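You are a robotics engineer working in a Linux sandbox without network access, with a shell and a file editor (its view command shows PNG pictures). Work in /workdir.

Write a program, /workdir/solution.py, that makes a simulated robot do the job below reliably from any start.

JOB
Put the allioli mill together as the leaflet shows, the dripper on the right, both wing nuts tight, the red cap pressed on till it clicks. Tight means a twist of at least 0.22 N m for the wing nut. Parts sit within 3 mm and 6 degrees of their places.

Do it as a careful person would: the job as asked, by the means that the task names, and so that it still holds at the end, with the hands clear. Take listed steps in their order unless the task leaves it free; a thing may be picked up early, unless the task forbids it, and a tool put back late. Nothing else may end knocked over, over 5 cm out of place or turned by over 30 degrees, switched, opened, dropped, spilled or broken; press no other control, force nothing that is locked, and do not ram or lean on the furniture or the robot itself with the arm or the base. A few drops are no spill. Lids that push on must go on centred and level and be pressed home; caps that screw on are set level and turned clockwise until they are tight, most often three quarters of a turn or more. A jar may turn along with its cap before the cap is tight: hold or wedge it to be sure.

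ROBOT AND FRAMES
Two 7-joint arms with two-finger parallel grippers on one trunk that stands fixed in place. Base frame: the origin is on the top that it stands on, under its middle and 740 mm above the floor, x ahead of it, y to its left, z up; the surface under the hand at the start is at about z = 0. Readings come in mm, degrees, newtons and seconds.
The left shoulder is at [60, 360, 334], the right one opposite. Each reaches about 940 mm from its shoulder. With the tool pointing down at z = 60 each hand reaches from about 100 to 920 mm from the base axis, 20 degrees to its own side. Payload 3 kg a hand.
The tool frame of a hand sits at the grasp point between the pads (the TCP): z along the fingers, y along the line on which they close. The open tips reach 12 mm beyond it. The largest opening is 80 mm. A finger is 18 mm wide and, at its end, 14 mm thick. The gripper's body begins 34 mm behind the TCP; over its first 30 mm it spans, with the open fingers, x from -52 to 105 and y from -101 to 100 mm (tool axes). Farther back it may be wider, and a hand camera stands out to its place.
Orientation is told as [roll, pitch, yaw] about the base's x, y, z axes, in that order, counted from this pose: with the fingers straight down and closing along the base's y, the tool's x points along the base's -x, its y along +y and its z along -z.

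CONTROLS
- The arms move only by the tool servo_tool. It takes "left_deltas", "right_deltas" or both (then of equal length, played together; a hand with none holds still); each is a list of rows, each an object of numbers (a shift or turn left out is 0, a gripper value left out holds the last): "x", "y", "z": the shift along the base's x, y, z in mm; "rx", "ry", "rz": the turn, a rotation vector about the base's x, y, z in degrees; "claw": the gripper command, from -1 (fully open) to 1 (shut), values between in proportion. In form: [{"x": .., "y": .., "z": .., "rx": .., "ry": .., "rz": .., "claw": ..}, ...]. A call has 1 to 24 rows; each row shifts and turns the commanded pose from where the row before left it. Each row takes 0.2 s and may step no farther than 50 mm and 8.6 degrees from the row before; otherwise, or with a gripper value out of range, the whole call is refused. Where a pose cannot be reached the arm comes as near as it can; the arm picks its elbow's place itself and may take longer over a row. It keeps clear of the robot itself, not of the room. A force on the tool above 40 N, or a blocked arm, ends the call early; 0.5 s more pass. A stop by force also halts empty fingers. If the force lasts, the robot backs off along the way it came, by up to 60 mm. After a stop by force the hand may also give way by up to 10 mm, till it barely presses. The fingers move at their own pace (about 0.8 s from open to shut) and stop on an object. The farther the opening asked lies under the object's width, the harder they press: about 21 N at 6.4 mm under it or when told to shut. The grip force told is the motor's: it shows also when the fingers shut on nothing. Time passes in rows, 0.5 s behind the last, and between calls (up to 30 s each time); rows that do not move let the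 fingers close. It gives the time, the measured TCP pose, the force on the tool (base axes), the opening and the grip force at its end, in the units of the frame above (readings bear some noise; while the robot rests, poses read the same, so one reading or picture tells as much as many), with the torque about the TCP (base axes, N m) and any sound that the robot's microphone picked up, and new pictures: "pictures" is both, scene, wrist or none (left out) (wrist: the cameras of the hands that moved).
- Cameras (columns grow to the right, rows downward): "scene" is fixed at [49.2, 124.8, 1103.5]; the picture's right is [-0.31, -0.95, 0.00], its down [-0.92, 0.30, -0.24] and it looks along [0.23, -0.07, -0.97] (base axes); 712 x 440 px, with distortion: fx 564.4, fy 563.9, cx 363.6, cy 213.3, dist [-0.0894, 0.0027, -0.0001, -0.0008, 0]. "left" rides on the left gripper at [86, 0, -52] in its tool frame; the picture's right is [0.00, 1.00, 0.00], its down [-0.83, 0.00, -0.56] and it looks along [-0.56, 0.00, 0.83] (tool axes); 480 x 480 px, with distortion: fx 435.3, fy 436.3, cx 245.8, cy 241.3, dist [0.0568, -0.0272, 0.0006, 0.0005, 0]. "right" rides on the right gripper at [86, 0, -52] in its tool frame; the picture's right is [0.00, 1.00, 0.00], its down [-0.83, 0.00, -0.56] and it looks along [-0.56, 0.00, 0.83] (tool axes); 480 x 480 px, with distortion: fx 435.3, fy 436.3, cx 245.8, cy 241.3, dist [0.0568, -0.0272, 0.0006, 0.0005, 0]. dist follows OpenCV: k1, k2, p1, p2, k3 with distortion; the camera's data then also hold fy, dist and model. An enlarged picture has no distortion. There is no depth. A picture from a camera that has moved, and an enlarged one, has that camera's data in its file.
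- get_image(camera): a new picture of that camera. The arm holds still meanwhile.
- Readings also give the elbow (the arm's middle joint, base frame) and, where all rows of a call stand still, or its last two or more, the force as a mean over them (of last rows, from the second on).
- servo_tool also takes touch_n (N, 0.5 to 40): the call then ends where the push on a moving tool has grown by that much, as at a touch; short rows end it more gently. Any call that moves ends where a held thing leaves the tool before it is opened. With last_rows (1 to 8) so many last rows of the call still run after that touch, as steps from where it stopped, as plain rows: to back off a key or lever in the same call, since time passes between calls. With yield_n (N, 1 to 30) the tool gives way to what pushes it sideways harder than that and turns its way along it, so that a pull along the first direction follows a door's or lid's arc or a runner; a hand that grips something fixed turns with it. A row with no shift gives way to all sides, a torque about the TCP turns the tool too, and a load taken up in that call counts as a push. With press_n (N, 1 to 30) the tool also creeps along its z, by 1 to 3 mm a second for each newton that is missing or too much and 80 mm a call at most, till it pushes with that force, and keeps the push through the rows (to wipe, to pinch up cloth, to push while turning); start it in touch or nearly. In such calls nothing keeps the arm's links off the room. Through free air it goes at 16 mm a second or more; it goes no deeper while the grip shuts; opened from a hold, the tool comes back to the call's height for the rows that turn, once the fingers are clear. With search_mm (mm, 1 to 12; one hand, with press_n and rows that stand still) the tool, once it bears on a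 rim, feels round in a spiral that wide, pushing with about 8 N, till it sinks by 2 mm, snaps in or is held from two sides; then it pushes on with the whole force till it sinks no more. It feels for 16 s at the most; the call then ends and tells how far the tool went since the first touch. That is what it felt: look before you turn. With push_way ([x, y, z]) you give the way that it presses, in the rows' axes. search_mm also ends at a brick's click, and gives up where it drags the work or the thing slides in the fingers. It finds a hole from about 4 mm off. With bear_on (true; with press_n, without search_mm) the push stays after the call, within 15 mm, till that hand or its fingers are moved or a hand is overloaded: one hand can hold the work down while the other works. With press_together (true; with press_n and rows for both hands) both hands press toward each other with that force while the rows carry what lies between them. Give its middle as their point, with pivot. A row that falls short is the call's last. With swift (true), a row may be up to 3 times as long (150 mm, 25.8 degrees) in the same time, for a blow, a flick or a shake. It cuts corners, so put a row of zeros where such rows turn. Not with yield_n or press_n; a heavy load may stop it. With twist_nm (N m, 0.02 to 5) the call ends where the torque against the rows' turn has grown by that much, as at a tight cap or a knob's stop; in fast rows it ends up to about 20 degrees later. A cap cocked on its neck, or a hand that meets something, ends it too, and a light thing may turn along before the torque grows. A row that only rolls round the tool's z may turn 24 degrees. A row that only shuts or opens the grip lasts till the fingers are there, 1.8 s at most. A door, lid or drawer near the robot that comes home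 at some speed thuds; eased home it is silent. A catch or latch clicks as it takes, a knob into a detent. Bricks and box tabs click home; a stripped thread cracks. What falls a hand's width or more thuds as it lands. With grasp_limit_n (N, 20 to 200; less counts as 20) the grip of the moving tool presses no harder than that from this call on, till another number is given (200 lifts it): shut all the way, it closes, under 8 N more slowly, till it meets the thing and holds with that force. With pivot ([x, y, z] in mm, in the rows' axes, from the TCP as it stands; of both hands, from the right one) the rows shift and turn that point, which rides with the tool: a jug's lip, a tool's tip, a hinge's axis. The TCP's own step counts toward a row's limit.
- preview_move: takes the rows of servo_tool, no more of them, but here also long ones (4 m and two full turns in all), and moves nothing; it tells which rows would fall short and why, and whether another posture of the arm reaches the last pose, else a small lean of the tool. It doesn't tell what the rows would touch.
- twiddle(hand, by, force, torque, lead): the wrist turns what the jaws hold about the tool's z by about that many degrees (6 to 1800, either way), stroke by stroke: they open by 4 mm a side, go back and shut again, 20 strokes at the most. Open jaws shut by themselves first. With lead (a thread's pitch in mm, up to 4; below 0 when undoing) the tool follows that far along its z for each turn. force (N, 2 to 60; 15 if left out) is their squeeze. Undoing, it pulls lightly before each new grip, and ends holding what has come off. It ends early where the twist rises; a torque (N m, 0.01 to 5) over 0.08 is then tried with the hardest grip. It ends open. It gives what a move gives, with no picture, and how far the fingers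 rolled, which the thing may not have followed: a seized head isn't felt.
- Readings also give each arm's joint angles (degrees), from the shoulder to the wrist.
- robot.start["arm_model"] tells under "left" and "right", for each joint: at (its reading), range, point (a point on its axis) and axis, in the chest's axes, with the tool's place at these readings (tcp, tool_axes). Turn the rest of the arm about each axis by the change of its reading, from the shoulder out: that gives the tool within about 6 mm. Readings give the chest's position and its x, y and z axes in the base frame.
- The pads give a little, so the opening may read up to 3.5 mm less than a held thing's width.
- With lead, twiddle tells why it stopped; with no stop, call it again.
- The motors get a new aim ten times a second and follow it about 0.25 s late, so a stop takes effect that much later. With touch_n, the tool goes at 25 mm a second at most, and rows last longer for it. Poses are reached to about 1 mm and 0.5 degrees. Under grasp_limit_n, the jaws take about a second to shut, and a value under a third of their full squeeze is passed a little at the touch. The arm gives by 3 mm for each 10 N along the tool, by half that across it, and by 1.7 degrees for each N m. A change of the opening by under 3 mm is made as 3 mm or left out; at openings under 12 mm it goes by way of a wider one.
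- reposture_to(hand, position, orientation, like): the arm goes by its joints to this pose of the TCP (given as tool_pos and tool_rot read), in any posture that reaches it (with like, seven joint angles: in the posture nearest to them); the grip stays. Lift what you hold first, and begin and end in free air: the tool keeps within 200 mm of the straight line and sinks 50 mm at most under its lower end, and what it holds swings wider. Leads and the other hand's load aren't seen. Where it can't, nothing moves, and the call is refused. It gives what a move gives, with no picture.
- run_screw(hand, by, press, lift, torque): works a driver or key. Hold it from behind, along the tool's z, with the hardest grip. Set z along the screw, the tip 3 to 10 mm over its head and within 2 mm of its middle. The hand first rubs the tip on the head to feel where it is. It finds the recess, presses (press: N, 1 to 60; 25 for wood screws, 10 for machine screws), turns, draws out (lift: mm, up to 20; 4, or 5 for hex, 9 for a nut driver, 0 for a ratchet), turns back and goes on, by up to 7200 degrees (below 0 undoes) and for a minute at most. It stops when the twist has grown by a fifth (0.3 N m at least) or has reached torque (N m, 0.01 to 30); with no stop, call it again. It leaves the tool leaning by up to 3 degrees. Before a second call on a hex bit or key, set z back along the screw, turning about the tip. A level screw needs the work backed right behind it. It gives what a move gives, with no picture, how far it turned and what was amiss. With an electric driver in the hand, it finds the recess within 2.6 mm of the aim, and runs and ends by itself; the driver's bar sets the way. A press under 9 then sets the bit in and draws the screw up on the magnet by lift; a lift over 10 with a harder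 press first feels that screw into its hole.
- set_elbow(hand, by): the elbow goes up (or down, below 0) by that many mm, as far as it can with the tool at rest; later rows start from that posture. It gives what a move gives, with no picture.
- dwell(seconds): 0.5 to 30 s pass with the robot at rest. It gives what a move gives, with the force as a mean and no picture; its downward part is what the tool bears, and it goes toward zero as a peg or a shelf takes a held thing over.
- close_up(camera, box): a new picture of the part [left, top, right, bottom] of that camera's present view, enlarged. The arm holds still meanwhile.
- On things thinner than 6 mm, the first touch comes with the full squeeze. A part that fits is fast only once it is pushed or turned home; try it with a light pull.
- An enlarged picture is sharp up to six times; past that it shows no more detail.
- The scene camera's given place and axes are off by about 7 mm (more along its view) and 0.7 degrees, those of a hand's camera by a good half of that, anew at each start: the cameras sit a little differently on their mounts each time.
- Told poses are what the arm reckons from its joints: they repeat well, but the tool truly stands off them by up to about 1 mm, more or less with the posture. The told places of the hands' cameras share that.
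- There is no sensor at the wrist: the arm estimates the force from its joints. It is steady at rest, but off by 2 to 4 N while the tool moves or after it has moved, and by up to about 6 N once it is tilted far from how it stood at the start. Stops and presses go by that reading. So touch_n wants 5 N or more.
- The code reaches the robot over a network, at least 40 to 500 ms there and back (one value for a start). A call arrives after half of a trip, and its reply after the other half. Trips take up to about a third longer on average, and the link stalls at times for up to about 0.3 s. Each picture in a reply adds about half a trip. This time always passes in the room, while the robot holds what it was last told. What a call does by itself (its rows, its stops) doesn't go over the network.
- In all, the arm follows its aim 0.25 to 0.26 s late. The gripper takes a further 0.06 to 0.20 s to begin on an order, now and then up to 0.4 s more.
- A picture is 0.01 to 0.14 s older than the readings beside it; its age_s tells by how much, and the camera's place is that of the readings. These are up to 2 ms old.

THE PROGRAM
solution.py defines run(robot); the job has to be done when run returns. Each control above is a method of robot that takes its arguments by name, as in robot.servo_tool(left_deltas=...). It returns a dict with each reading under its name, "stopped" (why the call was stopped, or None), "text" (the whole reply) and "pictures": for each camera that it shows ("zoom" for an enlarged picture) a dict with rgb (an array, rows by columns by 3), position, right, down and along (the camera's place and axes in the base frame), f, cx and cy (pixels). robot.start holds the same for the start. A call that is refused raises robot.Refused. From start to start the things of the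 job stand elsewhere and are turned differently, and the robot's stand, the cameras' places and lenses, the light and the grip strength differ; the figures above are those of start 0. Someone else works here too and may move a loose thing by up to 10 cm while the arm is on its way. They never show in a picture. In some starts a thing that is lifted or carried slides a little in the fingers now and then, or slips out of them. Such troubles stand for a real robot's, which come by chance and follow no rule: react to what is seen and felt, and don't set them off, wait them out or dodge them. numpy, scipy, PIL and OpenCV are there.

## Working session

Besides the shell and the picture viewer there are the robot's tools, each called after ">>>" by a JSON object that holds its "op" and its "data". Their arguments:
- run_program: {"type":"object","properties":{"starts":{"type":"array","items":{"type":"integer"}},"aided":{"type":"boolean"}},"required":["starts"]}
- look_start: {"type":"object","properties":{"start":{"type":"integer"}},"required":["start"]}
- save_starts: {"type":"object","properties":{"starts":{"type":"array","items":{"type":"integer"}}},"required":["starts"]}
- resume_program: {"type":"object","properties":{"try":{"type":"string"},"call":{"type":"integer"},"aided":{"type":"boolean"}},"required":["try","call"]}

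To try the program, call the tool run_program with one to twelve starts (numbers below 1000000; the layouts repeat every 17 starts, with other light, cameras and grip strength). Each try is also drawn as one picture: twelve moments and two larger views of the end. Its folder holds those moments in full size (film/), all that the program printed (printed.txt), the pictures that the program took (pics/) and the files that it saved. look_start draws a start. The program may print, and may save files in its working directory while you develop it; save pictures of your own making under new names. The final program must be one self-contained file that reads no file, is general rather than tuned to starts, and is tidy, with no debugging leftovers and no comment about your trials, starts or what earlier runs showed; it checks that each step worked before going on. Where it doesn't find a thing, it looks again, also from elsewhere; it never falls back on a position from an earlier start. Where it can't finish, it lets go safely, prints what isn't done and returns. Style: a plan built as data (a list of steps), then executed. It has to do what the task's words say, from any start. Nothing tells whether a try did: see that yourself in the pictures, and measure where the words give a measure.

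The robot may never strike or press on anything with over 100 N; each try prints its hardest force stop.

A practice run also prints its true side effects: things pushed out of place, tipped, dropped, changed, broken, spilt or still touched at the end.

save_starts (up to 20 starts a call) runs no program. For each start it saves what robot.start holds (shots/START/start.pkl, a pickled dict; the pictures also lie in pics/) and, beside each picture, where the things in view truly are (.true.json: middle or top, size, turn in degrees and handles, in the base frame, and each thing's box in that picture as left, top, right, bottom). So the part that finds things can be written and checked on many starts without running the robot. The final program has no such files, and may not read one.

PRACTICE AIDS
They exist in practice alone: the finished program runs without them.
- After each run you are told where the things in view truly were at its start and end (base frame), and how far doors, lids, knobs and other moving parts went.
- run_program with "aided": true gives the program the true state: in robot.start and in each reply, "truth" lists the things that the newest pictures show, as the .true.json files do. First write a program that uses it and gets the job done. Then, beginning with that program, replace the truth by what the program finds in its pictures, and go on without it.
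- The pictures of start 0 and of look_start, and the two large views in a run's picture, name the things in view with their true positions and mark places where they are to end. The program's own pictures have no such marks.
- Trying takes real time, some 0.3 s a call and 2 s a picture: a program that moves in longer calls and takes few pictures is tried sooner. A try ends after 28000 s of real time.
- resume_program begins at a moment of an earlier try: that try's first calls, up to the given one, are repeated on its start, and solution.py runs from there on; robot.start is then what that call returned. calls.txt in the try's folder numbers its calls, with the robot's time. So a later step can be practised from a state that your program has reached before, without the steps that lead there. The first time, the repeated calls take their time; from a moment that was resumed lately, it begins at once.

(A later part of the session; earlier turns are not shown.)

```bash
cd /workdir; cat src/50_arm.py src/60_room.py
```

```text
# -------------------------------------------------------------------- arms

class Trouble(Exception):
    """Something did not come off as it should."""


def rows_through(poses):
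    """The servo rows that lead from the first pose through the others."""
    return [dict(zip(('x', 'y', 'z', 'rx', 'ry', 'rz'), map(float, (*(b.p - a.p), *turn_vector(b.R @ a.R.T)))))
            for a, b in zip(poses, poses[1:])]


def claw_row(width):
    return {'claw': float(np.clip(1 - width / 40, -1, 1))}


def hand_yaw(tool):
    return heading(tool.R[:, 1]) - 90


class Hand:
    """One arm with its gripper and its camera."""
    ROWS = 24
    EASY_POSTURE = [0, -20, 0, 125, 0, 105, 0]

    def __init__(self, robot, name):
        self.robot, self.name = robot, name
        self.side = 1 if name == 'left' else -1
        chest = Pose(robot.start['chest position'], np.transpose(robot.start['chest axes']))
        self.shoulder = chest(robot.start['arm_model'][name]['point'][0])
        self.mount = np.zeros(6)
        self.home = self.berth = self.mill = self.load = self.grasp = self.grip = None
        self.clicked = False
        self.note(robot.start)
        self.aim = self.pose

    def note(self, reply):
        axes = Rotation.from_euler('xyz', reply[self.name + '_tool_rot'], degrees=True).as_matrix()
        self.pose = Pose(reply[self.name + '_tool_pos'], axes @ TOOL_DOWN)
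        self.opening = reply[self.name + '_opening']
        self.elbow = np.array(reply[self.name + '_elbow'])
        self.clicked |= bool(re.search('heard:.*(snap|click)', reply['text']))
        self.reply = reply

    def has_grip(self):
        """Whether the opening fits the thing that the fingers are meant to hold."""
        pinch = self.grasp.pinch
        return max(2.0, pinch.width - pinch.give) < self.opening < pinch.width + 4

    def wrist_turn(self, tool):
        """The hand's yaw against the arm's plane, counted from the middle of the wrist's range."""
        return wrap(hand_yaw(tool) - heading(tool.p - self.shoulder) + 45 * self.side)

    def glide(self, start, goal, step, swing):
        """Poses on the way to the goal, turning the way round that the wrist allows."""
        spin = (self.wrist_turn(goal) - self.wrist_turn(start)
                + wrap(heading(goal.p - self.shoulder) - heading(start.p - self.shoulder)))
        if start.gap(goal)[1] < 20:
            spin = wrap(spin)
        rest = turn_vector((turn(spin * UP) @ start.R).T @ goal.R)
        count = int(max(start.gap(goal)[0] / step, np.linalg.norm([spin, *rest]) / swing)) + 1
        return [Pose(start.p + share * (goal.p - start.p), turn(share * spin * UP) @ start.R @ turn(share * rest))
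                for share in np.arange(1, count + 1) / count]

    def way(self, goals, step, swing):
        poses = [self.aim]
        for goal in goals:
            poses += self.glide(poses[-1], goal, step, swing)
        return poses

    def can_reach(self, *goals):
        rows = rows_through(self.way(goals, 300, 60))
        return 'fall short' not in self.robot.preview_move(**{self.name + '_deltas': rows})['text']

    def play(self, rows, goal, **options):
        """Plays rows that end at the goal; tells why they were stopped, if they were.
        The aim is where the motors are reckoned to be sent: the hand stands a little off it, by chance."""
        for first in range(0, len(rows), self.ROWS):
            self.note(self.robot.servo_tool(**{self.name + '_deltas': rows[first:first + self.ROWS]}, **options))
            if self.reply['stopped']:
                break
        miss, angle = self.pose.gap(goal)
        self.aim = goal.towards(self.pose, 1.0 if self.reply['stopped'] or miss > 2 or angle > 2 else 0.3)
        return self.reply['stopped']

    def move(self, *goals, step=45.0):
        """Goes through the goals in free air."""
        stopped = self.play(rows_through(self.way(goals, step, 8.0)), goals[-1])
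        if stopped:
            raise Trouble('the %s hand was stopped: %s' % (self.name, stopped))
        if self.pose.gap(goals[-1])[0] > 12:
            raise Trouble('the %s hand did not get there' % self.name)

    def feel(self, goal, step, force=8.0):
        """Goes slowly to the goal; tells whether it touched something first."""
        return bool(self.play(rows_through(self.way([goal], step, 3.0)), goal, touch_n=force))

    def settle(self, goal):
        """Works off what is left of the way to a near goal."""
        for _ in range(3):
            miss, angle = self.pose.gap(goal)
            if miss < 0.6 and angle < 0.5:
                break
            self.move(goal, step=10.0)

    def press(self, force, seconds, **options):
        """Pushes straight down with that force."""
        return self.play([{'z': 0.0}] * round(seconds / 0.2), self.aim, press_n=force, push_way=[0, 0, -1], **options)

    def open_to(self, width):
        self.play([claw_row(width)], self.aim)

    def roll(self, width, goal, step, **options):
        """Sets the opening, then turns to the goal; tells why it was stopped, if it was."""
        return self.play([claw_row(width)] + rows_through(self.way([goal], 5.0, step)), goal, **options)

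    def twist(self):
        """The torque that works against a clockwise turn."""
        return self.reply[self.name + '_moment'][2]

    def view(self, picture, table=None):
        return View(picture, self.mount, finger_places(self.pose, self.opening), table)

    def look(self):
        return self.view(self.robot.get_image(camera=self.name)['pictures'][self.name])

    def look_closely(self, view, points):
        """An enlarged picture of the part of the view in which the points lie."""
        pixels = np.clip(view.project(points), 0, view.size - 1)
        half = np.clip(np.ptp(pixels, axis=0).max() / 2 + 14, 60, view.size.min() / 2 - 1)
        middle = np.clip((pixels.min(0) + pixels.max(0)) / 2, half, view.size - half)
        box = [int(edge) for edge in (*(middle - half), *(middle + half))]
        return self.view(self.robot.close_up(camera=self.name, box=box)['pictures']['zoom'], view.table)

    def elbow_swing(self):
        """How far the elbow stands beside the plane through shoulder and hand."""
        return abs(np.cross(unit((self.pose.p - self.shoulder) * (1, 1, 0)), self.elbow - self.shoulder)[2])

    def raise_elbow(self):
        self.note(self.robot.set_elbow(hand=self.name, by=400))

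    def straighten(self):
        """High in free air: undoes the twist that the upper arm has gathered."""
        if abs(self.reply[self.name + '_joint angles'][2]) > 35:
            self.note(self.robot.reposture_to(hand=self.name, position=self.reply[self.name + '_tool_pos'],
                                              orientation=self.reply[self.name + '_tool_rot'], like=self.EASY_POSTURE))
            self.aim = self.pose


# ------------------------------------------------------ room and clearance

SAFE_HEIGHT = 300.0
FAR_EDGE = 745.0  # the arms stay short of this x, for a wall stands behind the table
HOVER = 60.0
PASSING_ROOM, LEAST_ROOM = 20.0, 2.0


def face(xs, ys, z, pitch=8.0):
    return dots(*(np.linspace(*ends, int(np.ptp(ends) / pitch) + 2) for ends in (xs, ys)), z)


def shell(half_x, half_y, zs, x=0.0):
    """Points round the sides of a box."""
    xs = x - half_x, x + half_x
    return np.vstack([face(*sides, z) for z in zs for sides in (
        (xs, (-half_y, -half_y)), (xs, (half_y, half_y)), (xs[:1] * 2, (-half_y, half_y)),
        (xs[1:] * 2, (-half_y, half_y)))])


# The gripper's body, its plug box, the camera on its bracket and the wrist, in the tool's axes.
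HAND_POINTS = np.unique(np.vstack([
    face((-21, 21), (-100, 100), -34), shell(25, 102, [-46]), shell(29, 102, [-60]),
    shell(33, 103, range(-76, -150, -18)),
    face((-52, -28), (-20, 20), -51), shell(12, 20, (-70, -96), -40),
    face((72, 116), (-22, 22), -60), face((32, 116), (-22, 22), -86),
    *[hoop([47], z) for z in range(-100, -300, -32)]]), axis=0)
BALL_POINTS = np.vstack([hoop([66 * np.cos(angle)], 66 * np.sin(angle))[::3] for angle in (-1.3, -0.9, -0.45, 0)])
# The forearm as a row of balls: how far back from the wrist, and how far towards the robot's middle.
FOREARM = np.array([(0, 0), (0, 38), (0, 76), (60, 72), (120, 60), (180, 30), (240, 5)])
UPPER_ARM_LENGTH, FOREARM_LENGTH = 327.0, 393.0


def finger_points(opening):
    finger = np.vstack([face((-9, 9), (0, 14), 12, 5), face((-9, 9), (14, 14), -8, 5),
                        face((-10, 10), (27, 27), -26, 5)]) + (0, opening / 2, 0)
    return np.vstack([finger, finger * (1, -1, 1)])


def wrist_centre(hand, tool):
    """Where the forearm ends."""
    on_axis, axis = tool([0, 0, -207]), tool.R[:, 2]
    return on_axis - 88 * unit(np.cross(axis, np.cross((on_axis - hand.shoulder) * (1, 1, 0), axis)))


def forearm_points(hand, tool):
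    """Points under the forearm, the elbow being up."""
    reach = wrist_centre(hand, tool) - hand.shoulder
    span, along, axis = np.linalg.norm(reach), unit(reach), tool.R[:, 2]
    cosine = (FOREARM_LENGTH ** 2 + span ** 2 - UPPER_ARM_LENGTH ** 2) / (2 * FOREARM_LENGTH * span)
    bend = np.arccos(np.clip(cosine, -1, 1)) + np.radians(12)
    ahead = np.cos(bend) * along - np.sin(bend) * unit(UP - along[2] * along)
    left = unit(np.cross(ahead + 0.3 * unit(reach * (1, 1, 0)), axis))
    left = left if left @ np.cross(UP, along) > 0 else -left
    wrist = tool([0, 0, -207]) - 88 * np.cross(axis, left)
    return np.vstack([centre + BALL_POINTS for centre in wrist - FOREARM @ np.array([ahead, hand.side * left])])


def body_points(hand, tool):
    return np.vstack([tool(HAND_POINTS), forearm_points(hand, tool)])


def bulk_points(kind):
    """Points on the undersides of a thing's bulk."""
    return np.vstack([hoop([solid.radius, solid.radius / 2], solid.bottom, solid[:2]) if isinstance(solid, Drum)
                      else face((-solid.half[0], solid.half[0]), (-solid.half[1], solid.half[1]), -solid.half[2])
                      + solid.middle for solid in kind.bulk])


class Thing:
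    """A thing in the room, where it was last seen or put.
    stand: what it rests in until it is taken; seat: where it was last meant to go."""

    def __init__(self, kind, pose, loose=False):
        self.loose, self.lost, self.stand, self.seat, self.failed_tools = loose, False, None, None, []
        self.become(kind, pose)

    def become(self, kind, pose):
        self.kind, self.pose = kind, pose
        extents = np.array([(np.hypot(solid.x, solid.y) + solid.radius, solid.top) if isinstance(solid, Drum) else
                            (np.hypot(*np.add(np.abs(solid.middle), solid.half)[:2]),
                             solid.middle[2] + (solid.half[1] if solid.slope else solid.half[2]))
                            for solid in kind.bulk])
        self.radius, self.height = extents.max(0)

    def near(self, points, reach):
        """Those of the points that may lie within reach of this thing."""
        points = points[points[:, 2] < self.pose.p[2] + self.height + reach]
        return points[((points[:, :2] - self.pose.p[:2]) ** 2).sum(1) < (self.radius + reach) ** 2]

    def distance(self, points):
        """From the nearest of the points to this thing's bulk, which counts as reaching down to the table."""
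        local = self.pose.local(points)
        nearest = np.inf
        for solid in self.kind.bulk:
            if isinstance(solid, Drum):
                beyond = np.stack([np.hypot(local[:, 0] - solid.x, local[:, 1] - solid.y) - solid.radius,
                                   local[:, 2] - solid.top])
            else:
                x, y, z = ((local - solid.middle) @ turn([solid.slope, 0, 0])).T
                beyond = np.stack([abs(x), abs(y), z]) - np.array(solid.half)[:, None]
            gaps = np.sqrt((np.maximum(beyond, 0) ** 2).sum(0)) + np.minimum(beyond.max(0), 0)
            nearest = gaps.min(initial=nearest)
        return nearest


class Grasp(namedtuple('Grasp', 'thing hand pinch yaw lean side offset', defaults=(0, 0, 1, 0.0))):
    """A way for a hand to take a thing. offset: of the hand's middle, along the line on which it closes."""

    def tool_at(self, pose):
        """The tool's pose, for the thing at that pose."""
        pinch, yaw = self.pinch, self.yaw + (pose.yaw if self.pinch.yaws else 0)
        tips = 12 * np.cos(np.radians(self.lean)) + 11 * abs(np.sin(np.radians(self.lean)))
        point = pose([*pinch.at, max(pinch.height, pinch.floor + tips)])
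        point[2] = max(point[2], 1.5 + tips)
        return Pose(point + (self.side * pinch.rim + self.offset) * direction(yaw + 90),
                    turn(-self.side * pinch.slant * direction(yaw)) @ tool_axes(yaw, self.lean))

    @property
    def tool(self):
        return self.tool_at(self.thing.pose)

    @property
    def opening(self):
        return min(80.0, self.pinch.width + 2 * (self.pinch.margin + abs(self.offset)))


class Room:
    """The things on the table and the room that they leave to the hands."""

    def __init__(self, hands):
        self.things = [Thing(ARM_FOOT, Pose(hand.shoulder * (1, 1, 0))) for hand in hands] + [Thing(MAST, Pose())]

    def add(self, kind, pose, loose=False):
        self.things.append(Thing(kind, pose, loose))
        return self.things[-1]

    def all(self, kind):
        return [thing for thing in self.things if thing.kind.name == kind.name]

    def clearance(self, points, skip=(), enough=25.0):
        enough = min(enough, FAR_EDGE - points[:, 0].max())
        for thing in self.things:
            near = () if thing in skip else thing.near(points, max(enough, 0.0))
            if len(near):
                enough = min(enough, thing.distance(near))
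        return enough

    def blockers(self, around, skip=()):
        """Shapes near a point that may hide something there."""
        return [(thing.kind.shape, thing.pose) for thing in self.things
                if thing.kind.shape and not thing.lost and thing not in skip and thing.distance(around[None]) < 130]

    def hand_room(self, hand, tool, opening, touching):
        """How much room a hand has at a pose and on its way there; the fingers may come close to some things."""
        room = 25.0
        for pose in (backed_off(tool, back) for back in (0, 25, HOVER)):
            body = body_points(hand, pose)
            room = self.clearance(body, [hand.load], min(room, body[:, 2].min()))
            room = self.clearance(pose(finger_points(opening)), touching, room - 3) + 3
            if room < LEAST_ROOM:
                break
        return room

    def is_open(self, hand, start, goal, room=PASSING_ROOM):
        """Whether the hand and its load keep that much room to everything between two poses, and clear the table."""
        carried = finger_points(hand.opening)
        if hand.load:
            carried = np.vstack([carried, hand.grip(bulk_points(hand.load.kind))])
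        sweep = (np.vstack([body_points(hand, pose), pose(carried)])
                 for pose in [start] + hand.glide(start, goal, 10 + room, 15.0))
        return all(points[:, 2].min() > room / 3 and self.clearance(points, [hand.load]) > room for points in sweep)

    def arches(self, hand, start, goal):
        """Yields waypoints that lead up, over whatever is in between and down to the goal, the lowest first."""
        heights = np.arange(min(start.p[2], goal.p[2]), SAFE_HEIGHT + 100, 20.0)
        for height, room in [(height, PASSING_ROOM) for height in heights] + [(SAFE_HEIGHT + 40, LEAST_ROOM)]:
            tops = [pose.raised(max(0.0, height - pose.p[2])) for pose in (start, goal)]
            if self.is_open(hand, *tops, room):
                yield [start, *tops, goal]

    def route(self, hand, goal, then=()):
        """Waypoints to the goal that the arm can follow, or None. A leaning hand may have to back out first."""
        starts, back = [hand.aim], backed_off(hand.aim, HOVER)
        if hand.load and hand.grasp.lean and self.is_open(hand, hand.aim, back, 0.5):
            starts.append(back)
        for start in starts:
            for waypoints in islice(self.arches(hand, start, goal), 2):
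                if hand.can_reach(*waypoints, *then):
                    return waypoints
        return None


def backed_off(tool, distance):
    return tool.nudged([0, 0, -distance, 0, 0, 0])


def strain(hand, tool):
    """How awkward it is for an arm to go up and down at a pose: 0 when easy, above 1 when hardly possible."""
    span = np.hypot(*(wrist_centre(hand, tool) - hand.shoulder)[:2])
    across = -hand.side * (tool.p[1] - hand.shoulder[1])
    return (max(0.0, 245 - span) / 17 + max(0.0, span - 620) / 60 + max(0.0, across - 450) / 250
            + max(0.0, abs(hand.wrist_turn(tool)) - 120) / 30)


def crowding(room):
    return np.inf if room < LEAST_ROOM else max(0.0, 20 - room) / 12 + max(0.0, 7 - room) / 2


def cheapest(offers, surcharge):
    """Yields (cost, option), the cheapest first; an offer's surcharge is worked out only once it matters."""
    priced = []
    for index, (cost, option) in enumerate(sorted(offers, key=lambda offer: offer[0]) + [(np.inf, None)]):
        while priced and priced[0][0] < cost:
            yield heapq.heappop(priced)[::2]
        if option is not None:
            heapq.heappush(priced, (cost + surcharge(option), index, option))
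```

```bash
cd /workdir; sed -n 1,330p src/70_skills.py
```

```text
# ------------------------------------------------------------------ skills

CAMERA_AT, CAMERA_ALONG = np.array([86.0, 0.0, -52.0]), np.array([-0.56, 0.0, 0.83])
DOWNWARD_LEAN = 34.0
OVERVIEW_HEIGHT = 410.0
LIFT, LOOK_GAP = 12.0, 14.0
ATTEMPTS, REGRASPS = 10, 6
NUT_FREE, NUT_DRIVE = 52.0, 21.0  # openings: clear of the wings, and just clear of the boss
WING_LAG = 40.0                   # how far the wings trail the fingers that drive them
NUT_STOP, NUT_TIGHT = 0.45, 0.55  # N m as read; the arm's reading may be 0.2 N m too high
CRANK_PLAY = 5.0


def looking_at(point, yaw, lean, distance):
    """The tool's pose that has the hand camera look at the point."""
    axes = tool_axes(yaw, lean)
    return Pose(point - axes @ (CAMERA_AT + distance * CAMERA_ALONG), axes)


def serves(grasp, fitting_hand):
    """Whether the thing can be fitted or turned up in that grasp, without being put down first."""
    kind = grasp.thing.kind
    return grasp.lean in grasp.pinch.leans and bool(grasp.hand is fitting_hand or kind.lying or kind.sunk > 0)


class Fitter:
    """Finds the parts, fetches them and fits them, keeping track of where everything is."""

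    def __init__(self, robot):
        self.mishaps = Trouble, robot.Refused
        self.hands = {name: Hand(robot, name) for name in ('left', 'right')}
        self.room = self.base = None
        self.fitted = {}
        for hand in self.hands.values():
            hand.home = Pose([380, 320 * hand.side, OVERVIEW_HEIGHT], tool_axes(0, DOWNWARD_LEAN))
            hand.berth = hand.home.shifted((-40, 190 * hand.side, 40))

    # ---- finding things

    def survey(self, step):
        """Finds the mill's base, calibrates both hand cameras on it and maps the table."""
        self.room = Room(self.hands.values())
        for hand in self.hands.values():
            hand.move(hand.pose.raised(max(0.0, OVERVIEW_HEIGHT - hand.pose.p[2])), hand.home)
        self.find_base()
        middles, sides = [], []
        for hand in self.hands.values():
            self.calibrate(hand)
            hand.move(Pose(self.base.pose.p + (40, 0, OVERVIEW_HEIGHT), tool_axes(0, 20)))
            middles.append(hand.look())
            hand.home = Pose(self.base.pose.p + (80, 300 * hand.side, OVERVIEW_HEIGHT), hand.home.R)
            self.retire(hand, hand.home)
            sides.append(hand.look())
        self.discover(LEAFLET, middles[-1:])
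        further = ([self.look_from(*lookout)] for lookout in self.lookouts(self.base.pose.p))
        for views in chain([sides, middles], zip(middles + sides), further):
            if self.take_stock(views):
                break

    def take_stock(self, views):
        """Adds to the map what the views show; tells whether nothing is missing any more."""
        for kind in STOCK:
            self.discover(kind, views)
        return all(len(self.room.all(kind)) == kind.count for kind in STOCK)

    def find_base(self):
        hand = self.hands['left']
        for x, y in ((360, 30), (360, 200), (360, -120), (480, 30)):
            hand.move(Pose([x, y, OVERVIEW_HEIGHT], hand.home.R))
            for match in seek([hand.look()], BASE):
                self.base = self.room.add(BASE, Pose.upright(*match.pose.p, wrap(match.pose.yaw + 90, 180) - 90))
                return
        raise Trouble("the mill's base was not found")

    def calibrate(self, hand):
        """Finds how the camera sits on the hand, and where the base stands as this arm reckons."""
        base = self.base.pose
        views = []
        for yaw, lean, distance in ((20, 15, 290), (-45, 30, 260), (-90, 0, 280), (-135, -10, 320), (-180, 10, 280)):
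            hand.move(looking_at(base([0, 0, 60]), yaw * hand.side, lean, distance))
            views.append(hand.look())

        def standing(change):
            return base.nudged([*change[6:9], 0, 0, change[9]])

        sights = [Sight(view, BASE.shape, lambda change, told=view.told:
                        told.nudged(change[:6]).inverse() @ standing(change), sunk=BASE.sunk) for view in views]
        change = align(sights, (4, 4, 8, 0.5, 0.5, 0.5, 6, 6, 0.5, 1))
        if np.median([sight.support(change)[0] for sight in sights]) < FOUND:
            raise Trouble('the %s camera does not show the base clearly' % hand.name)
        hand.mount = change[:6]
        hand.mill = self.base.pose = standing(change)

    def vacancy(self, kind):
        """A test for poses at which a thing of that kind would rest on something and not inside anything."""
        others = [thing for thing in self.room.things
                  if not thing.lost and not (kind.rest and thing.kind in (HOLDER, BRIDGE_REST))]

        def is_free(pose):
            foot = pose(kind.tints[0][1].mean(0) * (1, 1, 0))[None]
            borne = any(thing.distance(foot) < 1.5 for thing in others if not thing.loose)
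            return (borne or pose.p[2] in (0, kind.rest)) and all(thing.distance(foot + 5 * UP) > 3 for thing in others)

        return is_free

    def discover(self, kind, views):
        """Looks for things of that kind that are not on the map yet."""
        missing = kind.count - len(self.room.all(kind))
        if not missing:
            return
        for match in seek(views, kind, kind.rest, missing, self.vacancy(kind)):
            thing = self.room.add(kind, match.pose, loose=bool(kind.pinches))
            if kind is BRIDGE:
                thing.stand = self.room.add(BRIDGE_REST, match.pose.raised(-BRIDGE.rest))
            if kind in (BEATER, DRIPPER) and self.room.all(BEATER) and self.room.all(DRIPPER):
                self.add_holder(*self.room.all(BEATER), *self.room.all(DRIPPER))

    def add_holder(self, beater, dripper):
        """The holder stands under these two. The beater's turn hardly shows from afar; it hangs in line with it."""
        beater.pose = Pose.upright(*beater.pose.p, heading(beater.pose.p - dripper.pose.p))
        beater.stand = dripper.stand = self.room.add(HOLDER, beater.pose @ Pose([-BEATER_SOCKET, 0, -BEATER.rest]))

    def follow_stand(self, thing, pose, view):
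        """The thing has turned up at that pose on its stand: the stand has been moved, with all that is on it."""
        stand, moved = thing.stand, pose @ thing.pose.inverse() @ thing.stand.pose
        if stand.kind is HOLDER:
            guesses = (Pose(pose.p).spun(angle) @ stand.pose.shifted(-thing.pose.p) for angle in range(-60, 61, 15))
            moved = best_of(fit([view], HOLDER.shape, guess, (2, 2, 0, 0, 0, 6)) for guess in guesses).pose
        for other in self.room.things:
            if other.stand is stand:
                other.pose = moved @ stand.pose.inverse() @ other.pose
        stand.pose = moved

    def relocate(self, thing, view, spread, close_by=False):
        """Updates a resting thing's place from the view; tells whether it is there."""
        kind = thing.kind if close_by else thing.kind._replace(guesses=())
        match = fit_turned([view], kind, thing.pose, resting_spread(kind, thing.pose, spread),
                           self.room.blockers(thing.pose.p, [thing]), kind.sunk)
        if match.support > FOUND:
            thing.pose = match.pose
        return match.support > FOUND

    def identify(self, thing, view, hints=()):
        """The (kind, match) that may show a lost thing, however it lies and whatever it lies on, the best first.
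        hints: such pairs from another picture."""
        part = part_of(thing.kind)
        kinds = [lying(part, *attitude) for attitude in part.falls.attitudes] if part.falls else []
        cases = list(product(kinds + [part] * (part.sunk < 0), (0, BASE_TOP, BRIDGE_TOP)))
        if part.rest or not cases:
            cases.append((part, part.rest))
        found = [(kind, match) for kind, height in cases
                 for match in seek([view], off_the_table(kind) if height else kind, height, 1, self.vacancy(kind))]
        if kinds:
            found += [(kinds[0], match) for match in seek_propped(view, kinds[0], 0, self.vacancy(kinds[0]))
                      if match.pose.tilt > 4]
        else:
            found += [(propped(part, match.pose), match) for match in seek_propped(view, part, BASE_TOP)]
        for kind, (pose, _) in hints:
            match = fit([view], kind.shape, pose, resting_spread(kind, pose, 1), sunk=kind.sunk)
            found.append((kind, with_colours(Match(match.pose, 0.95 * match.support), [view], off_the_table(kind))))
        found = [(kind, match) for kind, match in found if match.support > FOUND and self.shows(view, kind, match.pose)]
        if thing.seat and view.covered(thing.seat(part.shape.points)).mean() < 0.7:
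            match = fit_turned([view], part, thing.seat, (6, 6, 4, 6, 6, 8 if part.period else 0),
                               self.room.blockers(thing.seat.p), part.sunk)
            found.append((part, with_colours(match, [view], part._replace(tints=part.tints[:1]))))
        return sorted((case for case in found if case[1].support > FOUND), key=lambda case: -case[1].support)

    def shows(self, view, kind, pose):
        """Whether a thing at that pose would be seen, rather than the known things before it."""
        points = pose(kind.shape.points[kind.shape.points[:, 2] > kind.sunk])
        return view.covered(points, self.room.blockers(pose.p)).mean() < 0.55

    def search(self, thing, hand, view):
        """Looks for a lost thing in the view, and makes sure of it in an enlarged picture."""
        thing.lost, tried = True, []
        cases = self.identify(thing, view)
        for kind, match in cases:
            points = match.pose(kind.shape.points)
            middle = view.project(points.mean(0))
            if len(tried) < 3 and all(np.linalg.norm(middle - other) > 30 for other in tried):
                tried.append(middle)
                for kind, match in self.identify(thing, hand.look_closely(view, points), cases)[:1]:
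                    if match.support > SURE:
                        self.regain(thing, kind, match.pose, view)
                        return

    def regain(self, thing, kind, pose, view):
        """Takes note of where and how a lost thing has turned up."""
        if thing.stand and not kind.lying and abs(pose.p[2] - kind.rest) < 0.1 and pose.gap(thing.pose)[0] > 8:
            self.follow_stand(thing, pose, view)
        # The beater's square looks the same every quarter turn: the nearest to its last turn holds.
        quarters = round(wrap(thing.pose.yaw - pose.yaw) / 90) if kind is BEATER else 0
        thing.become(kind, pose.spun(90 * quarters))
        thing.lost = False

    def refresh(self, hand, view):
        """Follows the things in view that have moved."""
        for thing in [thing for thing in self.room.things if thing.loose and thing is not hand.load]:
            spots, blockers = thing.pose(thing.kind.tints[0][1]), self.room.blockers(thing.pose.p, [thing])
            if not thing.lost and view.covered(spots, blockers).mean() < 0.3:
                thing.lost = not self.relocate(thing, view, 3)
        for thing in [thing for thing in self.room.things if thing.lost]:
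            self.search(thing, hand, view)

    def lookouts(self, near):
        """Hands and their poses that overlook the whole table between them, those near a point first."""
        return sorted(((hand, hand.home.shifted((x, y * hand.side, 0)))
                       for hand, x, y in product(self.hands.values(), (-60, 80), (120, -80, -260))),
                      key=lambda lookout: np.linalg.norm(lookout[1](CAMERA_AT) - near))

    def look_from(self, hand, lookout):
        self.work_with(hand)
        self.retire(hand, lookout)
        if not hand.load:
            hand.open_to(80)
        return hand.look()

    def locate(self, kind, fitting_hand):
        """The loose things of that kind. Looks from home and, while any is missing, from other places."""
        near = next((thing.pose.p for thing in self.room.all(kind) if thing.lost), fitting_hand.home.p)
        for hand, lookout in [(fitting_hand, fitting_hand.home)] + self.lookouts(near):
            view = self.look_from(hand, lookout)
            self.refresh(hand, view)
            self.discover(kind, [view])
            things = [thing for thing in self.room.all(kind) if thing.loose and not thing.lost]
            if things and not any(thing.lost for thing in self.room.all(kind)):
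                break
        if not things:
            raise Trouble('the %s was not found' % kind.name)
        return things

    # ---- keeping the arms out of each other's way

    def retire(self, hand, goal):
        """Sends the hand to a pose high above the table."""
        if hand.aim.gap(goal)[0] > 5:
            rise = hand.aim.raised(max(0.0, SAFE_HEIGHT - hand.aim.p[2]))
            hand.move(*(self.room.route(hand, goal) or (rise, goal)))
            hand.straighten()

    def park(self, hand):
        self.retire(hand, hand.berth)

    def work_with(self, hand):
        """Has the other hand wait aside, and takes the base's place as this one reckons it."""
        for other in self.hands.values():
            if other is not hand:
                self.park(other)
        self.base.pose = hand.mill

    def unfold(self, hand):
        """Where the arm has had to swing its elbow aside: moves away from the shoulder and raises it again."""
        if hand.elbow_swing() > 100:
            out = hand.shoulder + 380 * unit((hand.aim.p - hand.shoulder) * (1, 1, 0))
            route = self.room.route(hand, Pose([out[0], out[1], SAFE_HEIGHT], hand.aim.R))
            if route:
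                hand.move(*route, step=30.0)
                hand.raise_elbow()

    # ---- fetching

    def grasps(self, thing, fitting_hand):
        """Yields (cost, way to take the thing), the best first.
        A light thing may be taken off the hand's middle: the closing finger rakes it in."""
        offers, detour = [], 3 if thing.kind.lying else 2
        for hand, (rank, pinch) in product(self.hands.values(), enumerate(thing.kind.pinches)):
            for yaw, lean, side in product(pinch.yaws or range(0, 360, 15), LEANS, (1, -1) if pinch.rim else (1,)):
                grasp = Grasp(thing, hand, pinch, yaw, lean, side)
                tool = grasp.tool
                cost = (2 * strain(hand, tool) + abs(lean) / 40 + abs(hand.wrist_turn(tool)) / 900
                        + 1.2 * rank / max(8, len(thing.kind.pinches))
                        + 0.8 * (hand is not fitting_hand) + detour * (not serves(grasp, fitting_hand))
                        + 8 * bool(pinch.rim) * abs(direction(yaw + 90) @ thing.pose.R[:, 2])
                        + sum(np.less(tool.gap(failed), (30, 20)).all() for failed in thing.failed_tools))
                for offset in np.array([0, -1, 1, -0.5, 0.5]) * pinch.rake if pinch.rake else (0,):
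                    offers.append((cost + (1.5 + abs(offset) / 30) * bool(offset), grasp._replace(offset=offset)))
        return cheapest([offer for offer in offers if offer[0] < 10],
                        lambda grasp: crowding(self.room.hand_room(grasp.hand, grasp.tool, grasp.opening, [thing])))

    def approach(self, things, fitting_hand):
        """Brings the best suited hand above the handiest of the things; returns its grasp."""
        offers = heapq.merge(*(self.grasps(thing, fitting_hand) for thing in things), key=lambda offer: offer[0])
        for _, grasp in islice(offers, 80):
            hand, tool = grasp.hand, grasp.tool
            self.work_with(hand)
            inward = 3 * unit((hand.shoulder - tool.p) * (1, 1, 0))
            route = self.room.route(hand, backed_off(tool, HOVER), then=[tool.shifted(inward), tool.raised(LIFT)])
            if route:
                hand.grasp = grasp
                hand.open_to(grasp.opening)
                hand.move(*route)
                return grasp
        raise Trouble('the %s is out of reach' % things[0].kind.name)

    def hover(self, things, fitting_hand):
        """Approaches one of the things until a look from close by bears the grasp out; returns that grasp."""
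        for _ in range(4):
            grasp = self.approach(things, fitting_hand)
            thing, planned, view = grasp.thing, grasp.tool, grasp.hand.look()
            if not self.relocate(thing, view, 3, close_by=True):
                thing.failed_tools.append(planned)
                self.search(thing, grasp.hand, view)
            elif np.less(planned.gap(grasp.tool), (3.5, 5)).all():
                return grasp
            if thing.lost:
                break
        raise Trouble('the %s is not where it was' % thing.kind.name)

    def pick(self, grasp):
        """Takes the thing under the hand and lifts it a little."""
        thing, hand, pinch = grasp[:3]
        thing.failed_tools.append(grasp.tool)
        thing.lost = True
        hand.feel(backed_off(grasp.tool, 40), 5.0)
        if hand.feel(grasp.tool, 5.0) and hand.pose.gap(grasp.tool)[0] > 2.5:
            raise Trouble('the fingers met something beside the %s' % thing.kind.name)
        self.relocate(thing, hand.look(), 1)
        hand.settle(grasp.tool)
        hand.open_to(0)
        if not hand.has_grip():
            raise Trouble('the %s is not between the fingers' % thing.kind.name)
        thing.failed_tools.pop()
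        thing.lost, thing.stand = False, None
        if not pinch.leans:
            lowest = thing.pose(thing.kind.shape.points)[:, 2].min()
            thing.pose = Pose.upright(*thing.pose.p[:2], lowest, thing.pose.yaw)
        hand.load, hand.grasp, hand.grip = thing, grasp._replace(offset=0.0), hand.pose.inverse() @ thing.pose
        if not pinch.rim:
```

```bash
cd /workdir; sed -n 331,650p src/70_skills.py; cat src/80_plan.py
```

```text
            hand.grip.p[1] -= hand.grip([*pinch.at, pinch.height])[1]
        hand.move(hand.aim.raised(LIFT), step=6.0)

    def turn_up(self, hand):
        """Reckons the fallen part in the hand as turned up, as far as the hand can lean the other way.
        One that cannot stand on the table is turned right up and fitted in the same grasp."""
        thing, grasp = hand.load, hand.grasp
        part, attitude, tilt, spin = thing.kind.lying
        direct = part.sunk > 0 and tilt < 120
        reach = tilt if direct else max(abs(grasp.lean - lean) for lean in LOW_LEANS)
        swings = [tilt] + [tilt - lower for lower, _ in part.falls.attitudes if lower < tilt]
        swing = max((swing for swing in swings if swing <= reach), default=reach)
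        lean = grasp.lean - np.sign(grasp.lean) * swing
        thing.become(part if swing == tilt else lying(part, tilt - swing, spin), thing.pose)
        upright = hand.grip.spun(grasp.yaw - 180 * (grasp.lean < 0)) @ attitude
        hand.grip = upright @ thing.kind.lying.pose.inverse() if thing.kind.lying else upright
        hand.grasp = grasp._replace(lean=lean, pinch=grasp.pinch._replace(leans=(lean,) * direct))
        if part is CRANK and tilt > 120:
            # Stood straight on its end it would fall back; leant sideways too, it topples onto its side.
            hand.grip = hand.grip.nudged([0, 0, 0, 28, 0, 0])

    def study_load(self, hand):
        """Measures how the held thing sits in the fingers, where it may have slid; returns the views used."""
        kind, pose, view = hand.load.kind, hand.pose @ hand.grip, hand.look()
        points = pose(kind.shape.points)
        views = [view, hand.look_closely(view, np.vstack([points, points - (LOOK_GAP + 8) * UP]))]
        about = Pose.upright(*hand.pose.p, hand_yaw(hand.pose))
        spread = (1, 1, 1, 2, 2, 3) if hand.grasp.pinch.rim else (2, 0.5, 1, 0.7, 2, 8 if kind is NUT else 1.5)
        match = fit_turned(views, kind, pose, spread, about=about)
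        slid = fit(views[:1], kind.shape, pose, np.maximum(spread, (4, 0, 4, 0, 8, 0)), about=about)
        slid = fit(views, kind.shape, slid.pose, spread, about=about)
        match = slid if slid.support > match.support + 0.04 else match
        if match.support < FOUND - 0.1:
            raise Trouble('the %s is not seen in the hand' % kind.name)
        hand.grip = hand.pose.inverse() @ match.pose
        return views

    def carry(self, hand, pose, above):
        """Brings the held thing to that height above a pose; tells whether the arm could do it."""
        tool = pose @ hand.grip.inverse()
        route = self.room.route(hand, tool.raised(above), then=[tool])
        if route:
            hand.move(*route, step=30.0)
        return bool(route)

    def put_down(self, hand, pose):
        """Stands the held thing at that pose; tells whether the arm could get there."""
        if not self.carry(hand, pose, max(0.0, hand.load.kind.sunk) + LOOK_GAP):
            return False
        hand.feel(pose @ hand.grip.inverse(), 2.0, force=6.0)
        self.let_go(hand, pose)
        return True

    def let_go(self, hand, pose):
        """Opens the fingers on a thing that rests at that pose and draws back."""
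        hand.load.pose, hand.load = pose, None
        hand.open_to(hand.grasp.opening)
        hand.move(backed_off(hand.aim, 15), step=7.5)
        hand.move(backed_off(hand.aim, HOVER - 15), step=25.0)

    def free_spots(self, hand, fitting_hand):
        """Yields (cost, pose on the table from which the held thing can be taken properly), the best first.
        Where the hand reaches lower than the thing, that pose is a little above the table."""
        thing, offers = hand.load, []
        lowest = hand.grip.local(np.vstack([HAND_POINTS, finger_points(hand.opening)]))[:, 2].min()
        next_grasps = [Grasp(thing, fitting_hand, pinch, yaw, lean) for pinch in thing.kind.pinches[:2]
                       for yaw in pinch.yaws or range(0, 360, 45) for lean in pinch.leans[:1]]
        for x, y in product(range(-160, 221, 20), range(-400, 401, 25)):
            place = self.base.pose.p * (1, 1, 0) + (x, y, max(0.0, LEAST_ROOM + 0.5 - lowest))
            cost = (3 * strain(fitting_hand, Pose(place + 15 * UP, tool_axes(0)))
                    + thing.pose.gap(Pose(place))[0] / 250)
            if cost < 5 and self.room.clearance(place[None], [thing], 50) >= 50:
                for swing in range(0, 360, 30):
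                    pose = Pose.upright(*place, thing.pose.yaw + swing)
                    tool = pose @ hand.grip.inverse()
                    offers.append((cost + 2 * strain(hand, tool) + hand.aim.gap(tool)[1] / 400, pose))

        def retaking(grasp, pose):
            tool = grasp.tool_at(pose)
            room = self.room.hand_room(fitting_hand, tool, grasp.opening, [thing])
            return min(8.0, 2 * strain(fitting_hand, tool) + crowding(room))

        def surcharge(pose):
            room = self.room.hand_room(hand, pose @ hand.grip.inverse(), hand.grasp.opening, [thing])
            cost = crowding(min(room, self.room.clearance(pose(bulk_points(thing.kind)), [thing], 40) / 2))
            return cost if cost == np.inf else cost + min((retaking(grasp, pose) for grasp in next_grasps), default=0)

        return cheapest(offers, surcharge)

    def set_aside(self, hand, fitting_hand):
        """Puts the held thing down where it is easy to take. One that may topple there has to be found anew."""
        thing = hand.load
        if not any(self.put_down(hand, pose) for _, pose in islice(self.free_spots(hand, fitting_hand), 20)):
            raise Trouble('there is no free spot for the %s' % thing.kind.name)
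        thing.lost = bool(thing.kind.lying or thing.pose.p[2] > 3)
        thing.pose = thing.pose.raised(-thing.pose.p[2])

    def fetch(self, kind, fitting_hand):
        """Returns the hand that now holds a loose thing of that kind the way that it is fitted.
        A hand that holds it already has had a mishap, and first looks whether anything has moved."""
        for hand in self.hands.values():
            if hand.load:
                self.refresh(hand, self.look_from(hand, hand.home))
        for _ in range(REGRASPS):
            for hand in self.hands.values():
                if hand.load and hand.load.kind.lying and serves(hand.grasp, fitting_hand):
                    self.turn_up(hand)
                if hand.load and serves(hand.grasp, fitting_hand):
                    return hand
                if hand.load:
                    self.set_aside(hand, fitting_hand)
            self.pick(self.hover(self.locate(kind, fitting_hand), fitting_hand))
        raise Trouble('the %s cannot be taken upright' % kind.name)

    # ---- fitting

    def under(self, step):
        return self.fitted[step.onto] if step.onto else self.base

    def seat_of(self, step):
        """Where the step's part belongs, given where the part under it is."""
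        return self.under(step).pose @ Pose(step.at)

    def bring(self, step, hand):
        """Carries the part to just above its seat; returns the part's turn against the seat."""
        seat, offers = self.seat_of(step), []
        for swing in range(0, 360, 15 if step.twirl < np.inf else step.kind.period):
            tool = seat.spun(swing) @ hand.grip.inverse()
            askew = abs(wrap(hand_yaw(tool) - self.base.pose.yaw - step.facing))
            twirl = step.twirl if swing % (step.kind.period or 360) else 0
            offers.append((2 * strain(hand, tool) + askew / 30 + twirl, (swing, tool)))
        touching, opening = [hand.load, self.fitted.get(step.onto)], hand.grasp.opening
        offers = cheapest(offers, lambda option: crowding(self.room.hand_room(hand, option[1], opening, touching)))
        for _, (swing, _) in islice(offers, 8):
            if self.carry(hand, seat.spun(swing), step.depth + LOOK_GAP):
                return swing
        raise Trouble('the seat of the %s is out of reach' % step.kind.name)

    def aim(self, step, hand, swing):
        """Measures part and seat in one picture; returns the tool's pose that seats the part."""
        views, under = self.study_load(hand), self.under(step)
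        blockers = self.room.blockers(under.pose.p, [under, hand.load])
        match = fit_turned(views, under.kind, under.pose, (1, 1, 0, 0, 0, 3 if under.kind is BEATER else 0),
                           blockers + [(hand.load.kind.shape, hand.pose @ hand.grip)])
        if match.support > FOUND:
            under.pose = match.pose
        return self.seat_of(step).spun(swing) @ hand.grip.inverse()

    def insert(self, step, hand):
        """Lowers the held part onto its seat, feeling round for the way in where it bears on a rim."""
        self.unfold(hand)
        swing = self.bring(step, hand)
        for _ in range(3):
            goal = self.aim(step, hand, swing)
            if goal.gap(hand.aim)[1] > 90:
                raise Trouble('the %s is held the wrong way round' % step.kind.name)
            hand.clicked = False
            hand.move(goal.raised(step.depth + 3), step=6.0)
            hand.settle(goal.raised(step.depth + 3))
            if step.depth < 30 or not hand.feel(goal.raised(15), 4.0, force=6.0):
                hand.feel(goal.raised(-2.5), 2.0, force=6.0)
            for seconds, search in ((1.0, {}), (0.4, {'search_mm': 3})):
                if hand.pose.p[2] > goal.p[2] + step.slack and hand.has_grip():
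                    hand.press(10, seconds, **search)
            if not hand.has_grip():
                raise Trouble('the %s has slipped out' % step.kind.name)
            if hand.pose.p[2] < goal.p[2] + step.slack:
                if hand.pose.gap(goal)[1] > 1.5:
                    hand.move(Pose(hand.aim.p, goal.R))
                return
            hand.move(hand.aim.raised(goal.p[2] + step.depth + LOOK_GAP - hand.aim.p[2]), step=6.0)
        raise Trouble('the %s does not go into its place' % step.kind.name)

    def measure(self, hand, thing):
        """The pose of a thing on the mill, seen by the hand above it."""
        views, blockers = [hand.look()], self.room.blockers(thing.pose.p, [thing])
        spread = np.array([1.5, 1.5, 2, 2, 3, 6 if thing.kind.period else 0])
        match = fit_turned(views, thing.kind, thing.pose, spread, blockers)
        if match.support < FOUND + 0.2:
            match = best_of([match, fit_turned(views, thing.kind, thing.pose, 3 * spread, blockers)])
        if match.support < FOUND:
            raise Trouble('the %s is not seen in its place' % thing.kind.name)
        return match.pose

    def mount(self, step):
        """Fetches a part, fits it and checks how it sits."""
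        hand = self.fetch(step.kind, self.hands[step.hand])
        thing = hand.load
        thing.seat = self.seat_of(step)
        self.insert(step, hand)
        if step.finish:
            step.finish(self, step, hand)
        seat = self.seat_of(step)
        self.let_go(hand, seat.spun((hand.pose @ hand.grip).yaw - seat.yaw) if thing.kind is NUT else seat)
        pose = self.measure(hand, thing)
        if np.greater(pose.gap(thing.pose), (3, 90)).any() or pose.tilt > step.tilt:
            thing.pose = pose
            raise Trouble('the %s does not sit properly' % step.name)
        thing.loose, self.fitted[step.name] = False, thing

    def press_home(self, step, hand):
        hand.press(15, 2)

    def click_on(self, step, hand):
        """Presses, ever harder, until the click is heard."""
        for force in (15, 22, 30):
            hand.press(force, 2)
            if hand.clicked:
                return
        raise Trouble('the %s does not click' % step.name)

    def line_up(self, step):
        """Turns the crank, and the beater with it, until it lies along the bridge."""
        hand, crank = self.hands[step.hand], self.fitted[step.crank]
        grasp = hand.grasp = Grasp(crank, hand, CRANK.pinches[0], 180)
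        for _ in range(3):
            hand.open_to(grasp.opening)
            hand.move(backed_off(grasp.tool, HOVER), step=20.0)
            crank.pose = self.measure(hand, crank)
            error = wrap(self.base.pose.yaw - crank.pose.yaw)
            if abs(error) < 2.5:
                return
            hand.move(backed_off(grasp.tool, HOVER))
            if hand.feel(grasp.tool, 5.0):
                raise Trouble('the fingers met something beside the crank')
            hand.open_to(0)
            for angle in (error + np.sign(error) * CRANK_PLAY, error):
                hand.move(grasp.tool_at(crank.pose.spun(angle)))
            crank.pose = crank.pose.spun(error)
        raise Trouble('the crank does not line up')

    def tighten(self, step):
        """Runs a wing nut down in half turns, the fingers standing round its boss and driving the wings."""
        hand, nut = self.hands[step.hand], self.fitted[step.nut]
        centre = nut.pose.p * (1, 1, 0) + (BRIDGE_TOP + 17) * UP
        middle = -hand.wrist_turn(Pose(centre, tool_axes(0)))

        def at(yaw):
            return Pose(centre, tool_axes(middle + yaw))

        first = wrap(self.measure(hand, nut).yaw - middle - 50, 180) + 50
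        hand.roll(NUT_FREE, at(first).raised(30), 8.0)
        if hand.feel(at(first), 5.0):
            raise Trouble('the fingers met something beside the wing nut')
        for start in [first] + [90 + WING_LAG / 2] * 19:
            hand.roll(NUT_FREE, at(start), 23.0)
            if self.drive_wings(hand, at(-90 - WING_LAG / 2)):
                break
        else:
            raise Trouble('the wing nut does not get tight')
        nut.pose = Pose.upright(*centre[:2], BRIDGE_TOP, hand_yaw(hand.pose) + WING_LAG)
        hand.roll(NUT_FREE, hand.aim.spun(-10), 10.0)
        hand.move(hand.aim.raised(HOVER), step=15.0)
        pose = self.measure(hand, nut)
        if pose.p[2] > nut.pose.p[2] + 2:
            raise Trouble('the wing nut is not down on the bridge')
        nut.pose = nut.pose.spun(pose.yaw - nut.pose.yaw)

    def drive_wings(self, hand, end):
        """One stroke. Where it meets resistance it goes on in small steps; tells whether the nut is tight."""
        if hand.roll(NUT_DRIVE, end, 12.0, twist_nm=NUT_STOP):
            for pose in hand.glide(hand.aim, end, 5.0, 4.0):
                hand.play(rows_through([hand.aim, pose]), pose)
                if hand.twist() > NUT_TIGHT:
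                    return True
        return False

    # ---- mishaps

    def perform(self, action, step):
        """Carries a step out, starting it over where something goes wrong."""
        for attempt in range(ATTEMPTS):
            try:
                if attempt:
                    self.recover()
                return action(self, step)
            except self.mishaps as mishap:
                print('%s: %s' % (step.name, mishap))
        raise Trouble('gave up at the step "%s"' % step.name)

    def recover(self):
        for hand in self.hands.values():
            self.draw_back(hand)

    def draw_back(self, hand):
        """Lifts the hand from what it may touch. A part that has slipped out is noted as lost; one that is still
        held may have slid, and is to be put down and taken afresh if it can stand."""
        if hand.load:
            hand.open_to(0)
            if not hand.has_grip():
                hand.load.pose = Pose.upright(*hand.pose.p[:2], 0, (hand.pose @ hand.grip).yaw)
                hand.load.lost, hand.load = True, None
            elif hand.load.kind.sunk < 0:
                hand.grasp = hand.grasp._replace(pinch=hand.grasp.pinch._replace(leans=()))
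        if hand.grasp and hand.pose.p[2] < SAFE_HEIGHT:
            if not hand.load:
                hand.open_to(max(hand.opening, hand.grasp.opening))
            hand.feel(hand.aim.raised(HOVER), 5.0, force=15.0)

    def stand_down(self):
        """Puts back whatever is still held and takes both hands away from the mill."""
        for hand in self.hands.values():
            for move in (self.draw_back, self.put_back, self.lay_down, self.park):
                try:
                    move(hand)
                except self.mishaps as mishap:
                    print(mishap)

    def put_back(self, hand):
        thing = hand.load
        if thing and self.room.hand_room(hand, thing.pose @ hand.grip.inverse(), hand.opening, [thing]) > LEAST_ROOM:
            self.put_down(hand, thing.pose)

    def lay_down(self, hand):
        """Lowers what is still held until it bears on something, and lets go."""
        if hand.load:
            hand.feel(hand.aim.raised(-hand.aim.p[2]), 4.0, force=6.0)
            self.let_go(hand, hand.pose @ hand.grip)


# -------------------------------------------------------------------- plan

Survey = namedtuple('Survey', 'name')
Mount = namedtuple('Mount', 'name kind hand onto at depth facing twirl slack tilt finish',
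                   defaults=(0.0, 2.5, 5.0, None))
Mount.__doc__ = """Fit a part. onto, at: the part that takes it (None: the base) and the place on that;
depth: how far it goes on; facing: the hand's best yaw against the base; twirl: the cost of any other turn
than the leaflet's; slack: how far it may stand proud before the finish; tilt: how far it may lean afterwards."""
Tighten = namedtuple('Tighten', 'name nut hand')
LineUp = namedtuple('LineUp', 'name crank hand')
ACTIONS = {Survey: Fitter.survey, Mount: Fitter.mount, Tighten: Fitter.tighten, LineUp: Fitter.line_up}

PLAN = [
    Survey('finding the parts'),
    Mount('mortar', MORTAR, 'left', None, (0, 0, 18), depth=7, facing=0),
    Mount('splash ring', RING, 'left', 'mortar', (0, 0, 55), depth=7, facing=0),
    Mount('bridge', BRIDGE, 'left', None, (0, 0, POST_TOP), depth=26, facing=0, twirl=np.inf),
    Mount('left wing nut', NUT, 'right', None, (-POST_X, 0, STUD_TOP - 6), depth=6, facing=90, slack=2, tilt=8),
    Tighten('left nut tight', 'left wing nut', 'right'),
    Mount('right wing nut', NUT, 'right', None, (POST_X, 0, STUD_TOP - 6), depth=6, facing=90, slack=2, tilt=8),
    Tighten('right nut tight', 'right wing nut', 'right'),
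    Mount('beater', BEATER, 'right', 'bridge', (0, 0, -69), depth=83, facing=135, twirl=6),
    Mount('dripper', DRIPPER, 'right', 'bridge', (DRIPPER_X, 0, -8), depth=22, facing=180, slack=3),
    Mount('dripper lid', LID, 'right', 'dripper', (0, 0, 55), depth=7, facing=180, slack=4, finish=Fitter.press_home),
    # The crank sags towards its knob until the cap holds it down.
    Mount('crank', CRANK, 'right', 'beater', (0, 0, 143), depth=21, facing=180, twirl=np.inf, tilt=10),
    Mount('red cap', CAP, 'right', 'beater', (0, 0, 154), depth=10, facing=180, slack=5, finish=Fitter.click_on),
    LineUp('crank to the left', 'crank', 'right'),
]


def run(robot):
    fitter, left_to_do = Fitter(robot), list(PLAN)
    try:
        for step in PLAN:
            fitter.perform(ACTIONS[type(step)], step)
            left_to_do.pop(0)
    except fitter.mishaps as mishap:
        print(mishap)
    fitter.stand_down()
    print('Not done: ' + ', '.join(step.name for step in left_to_do) if left_to_do else 'The mill is put together.')
```

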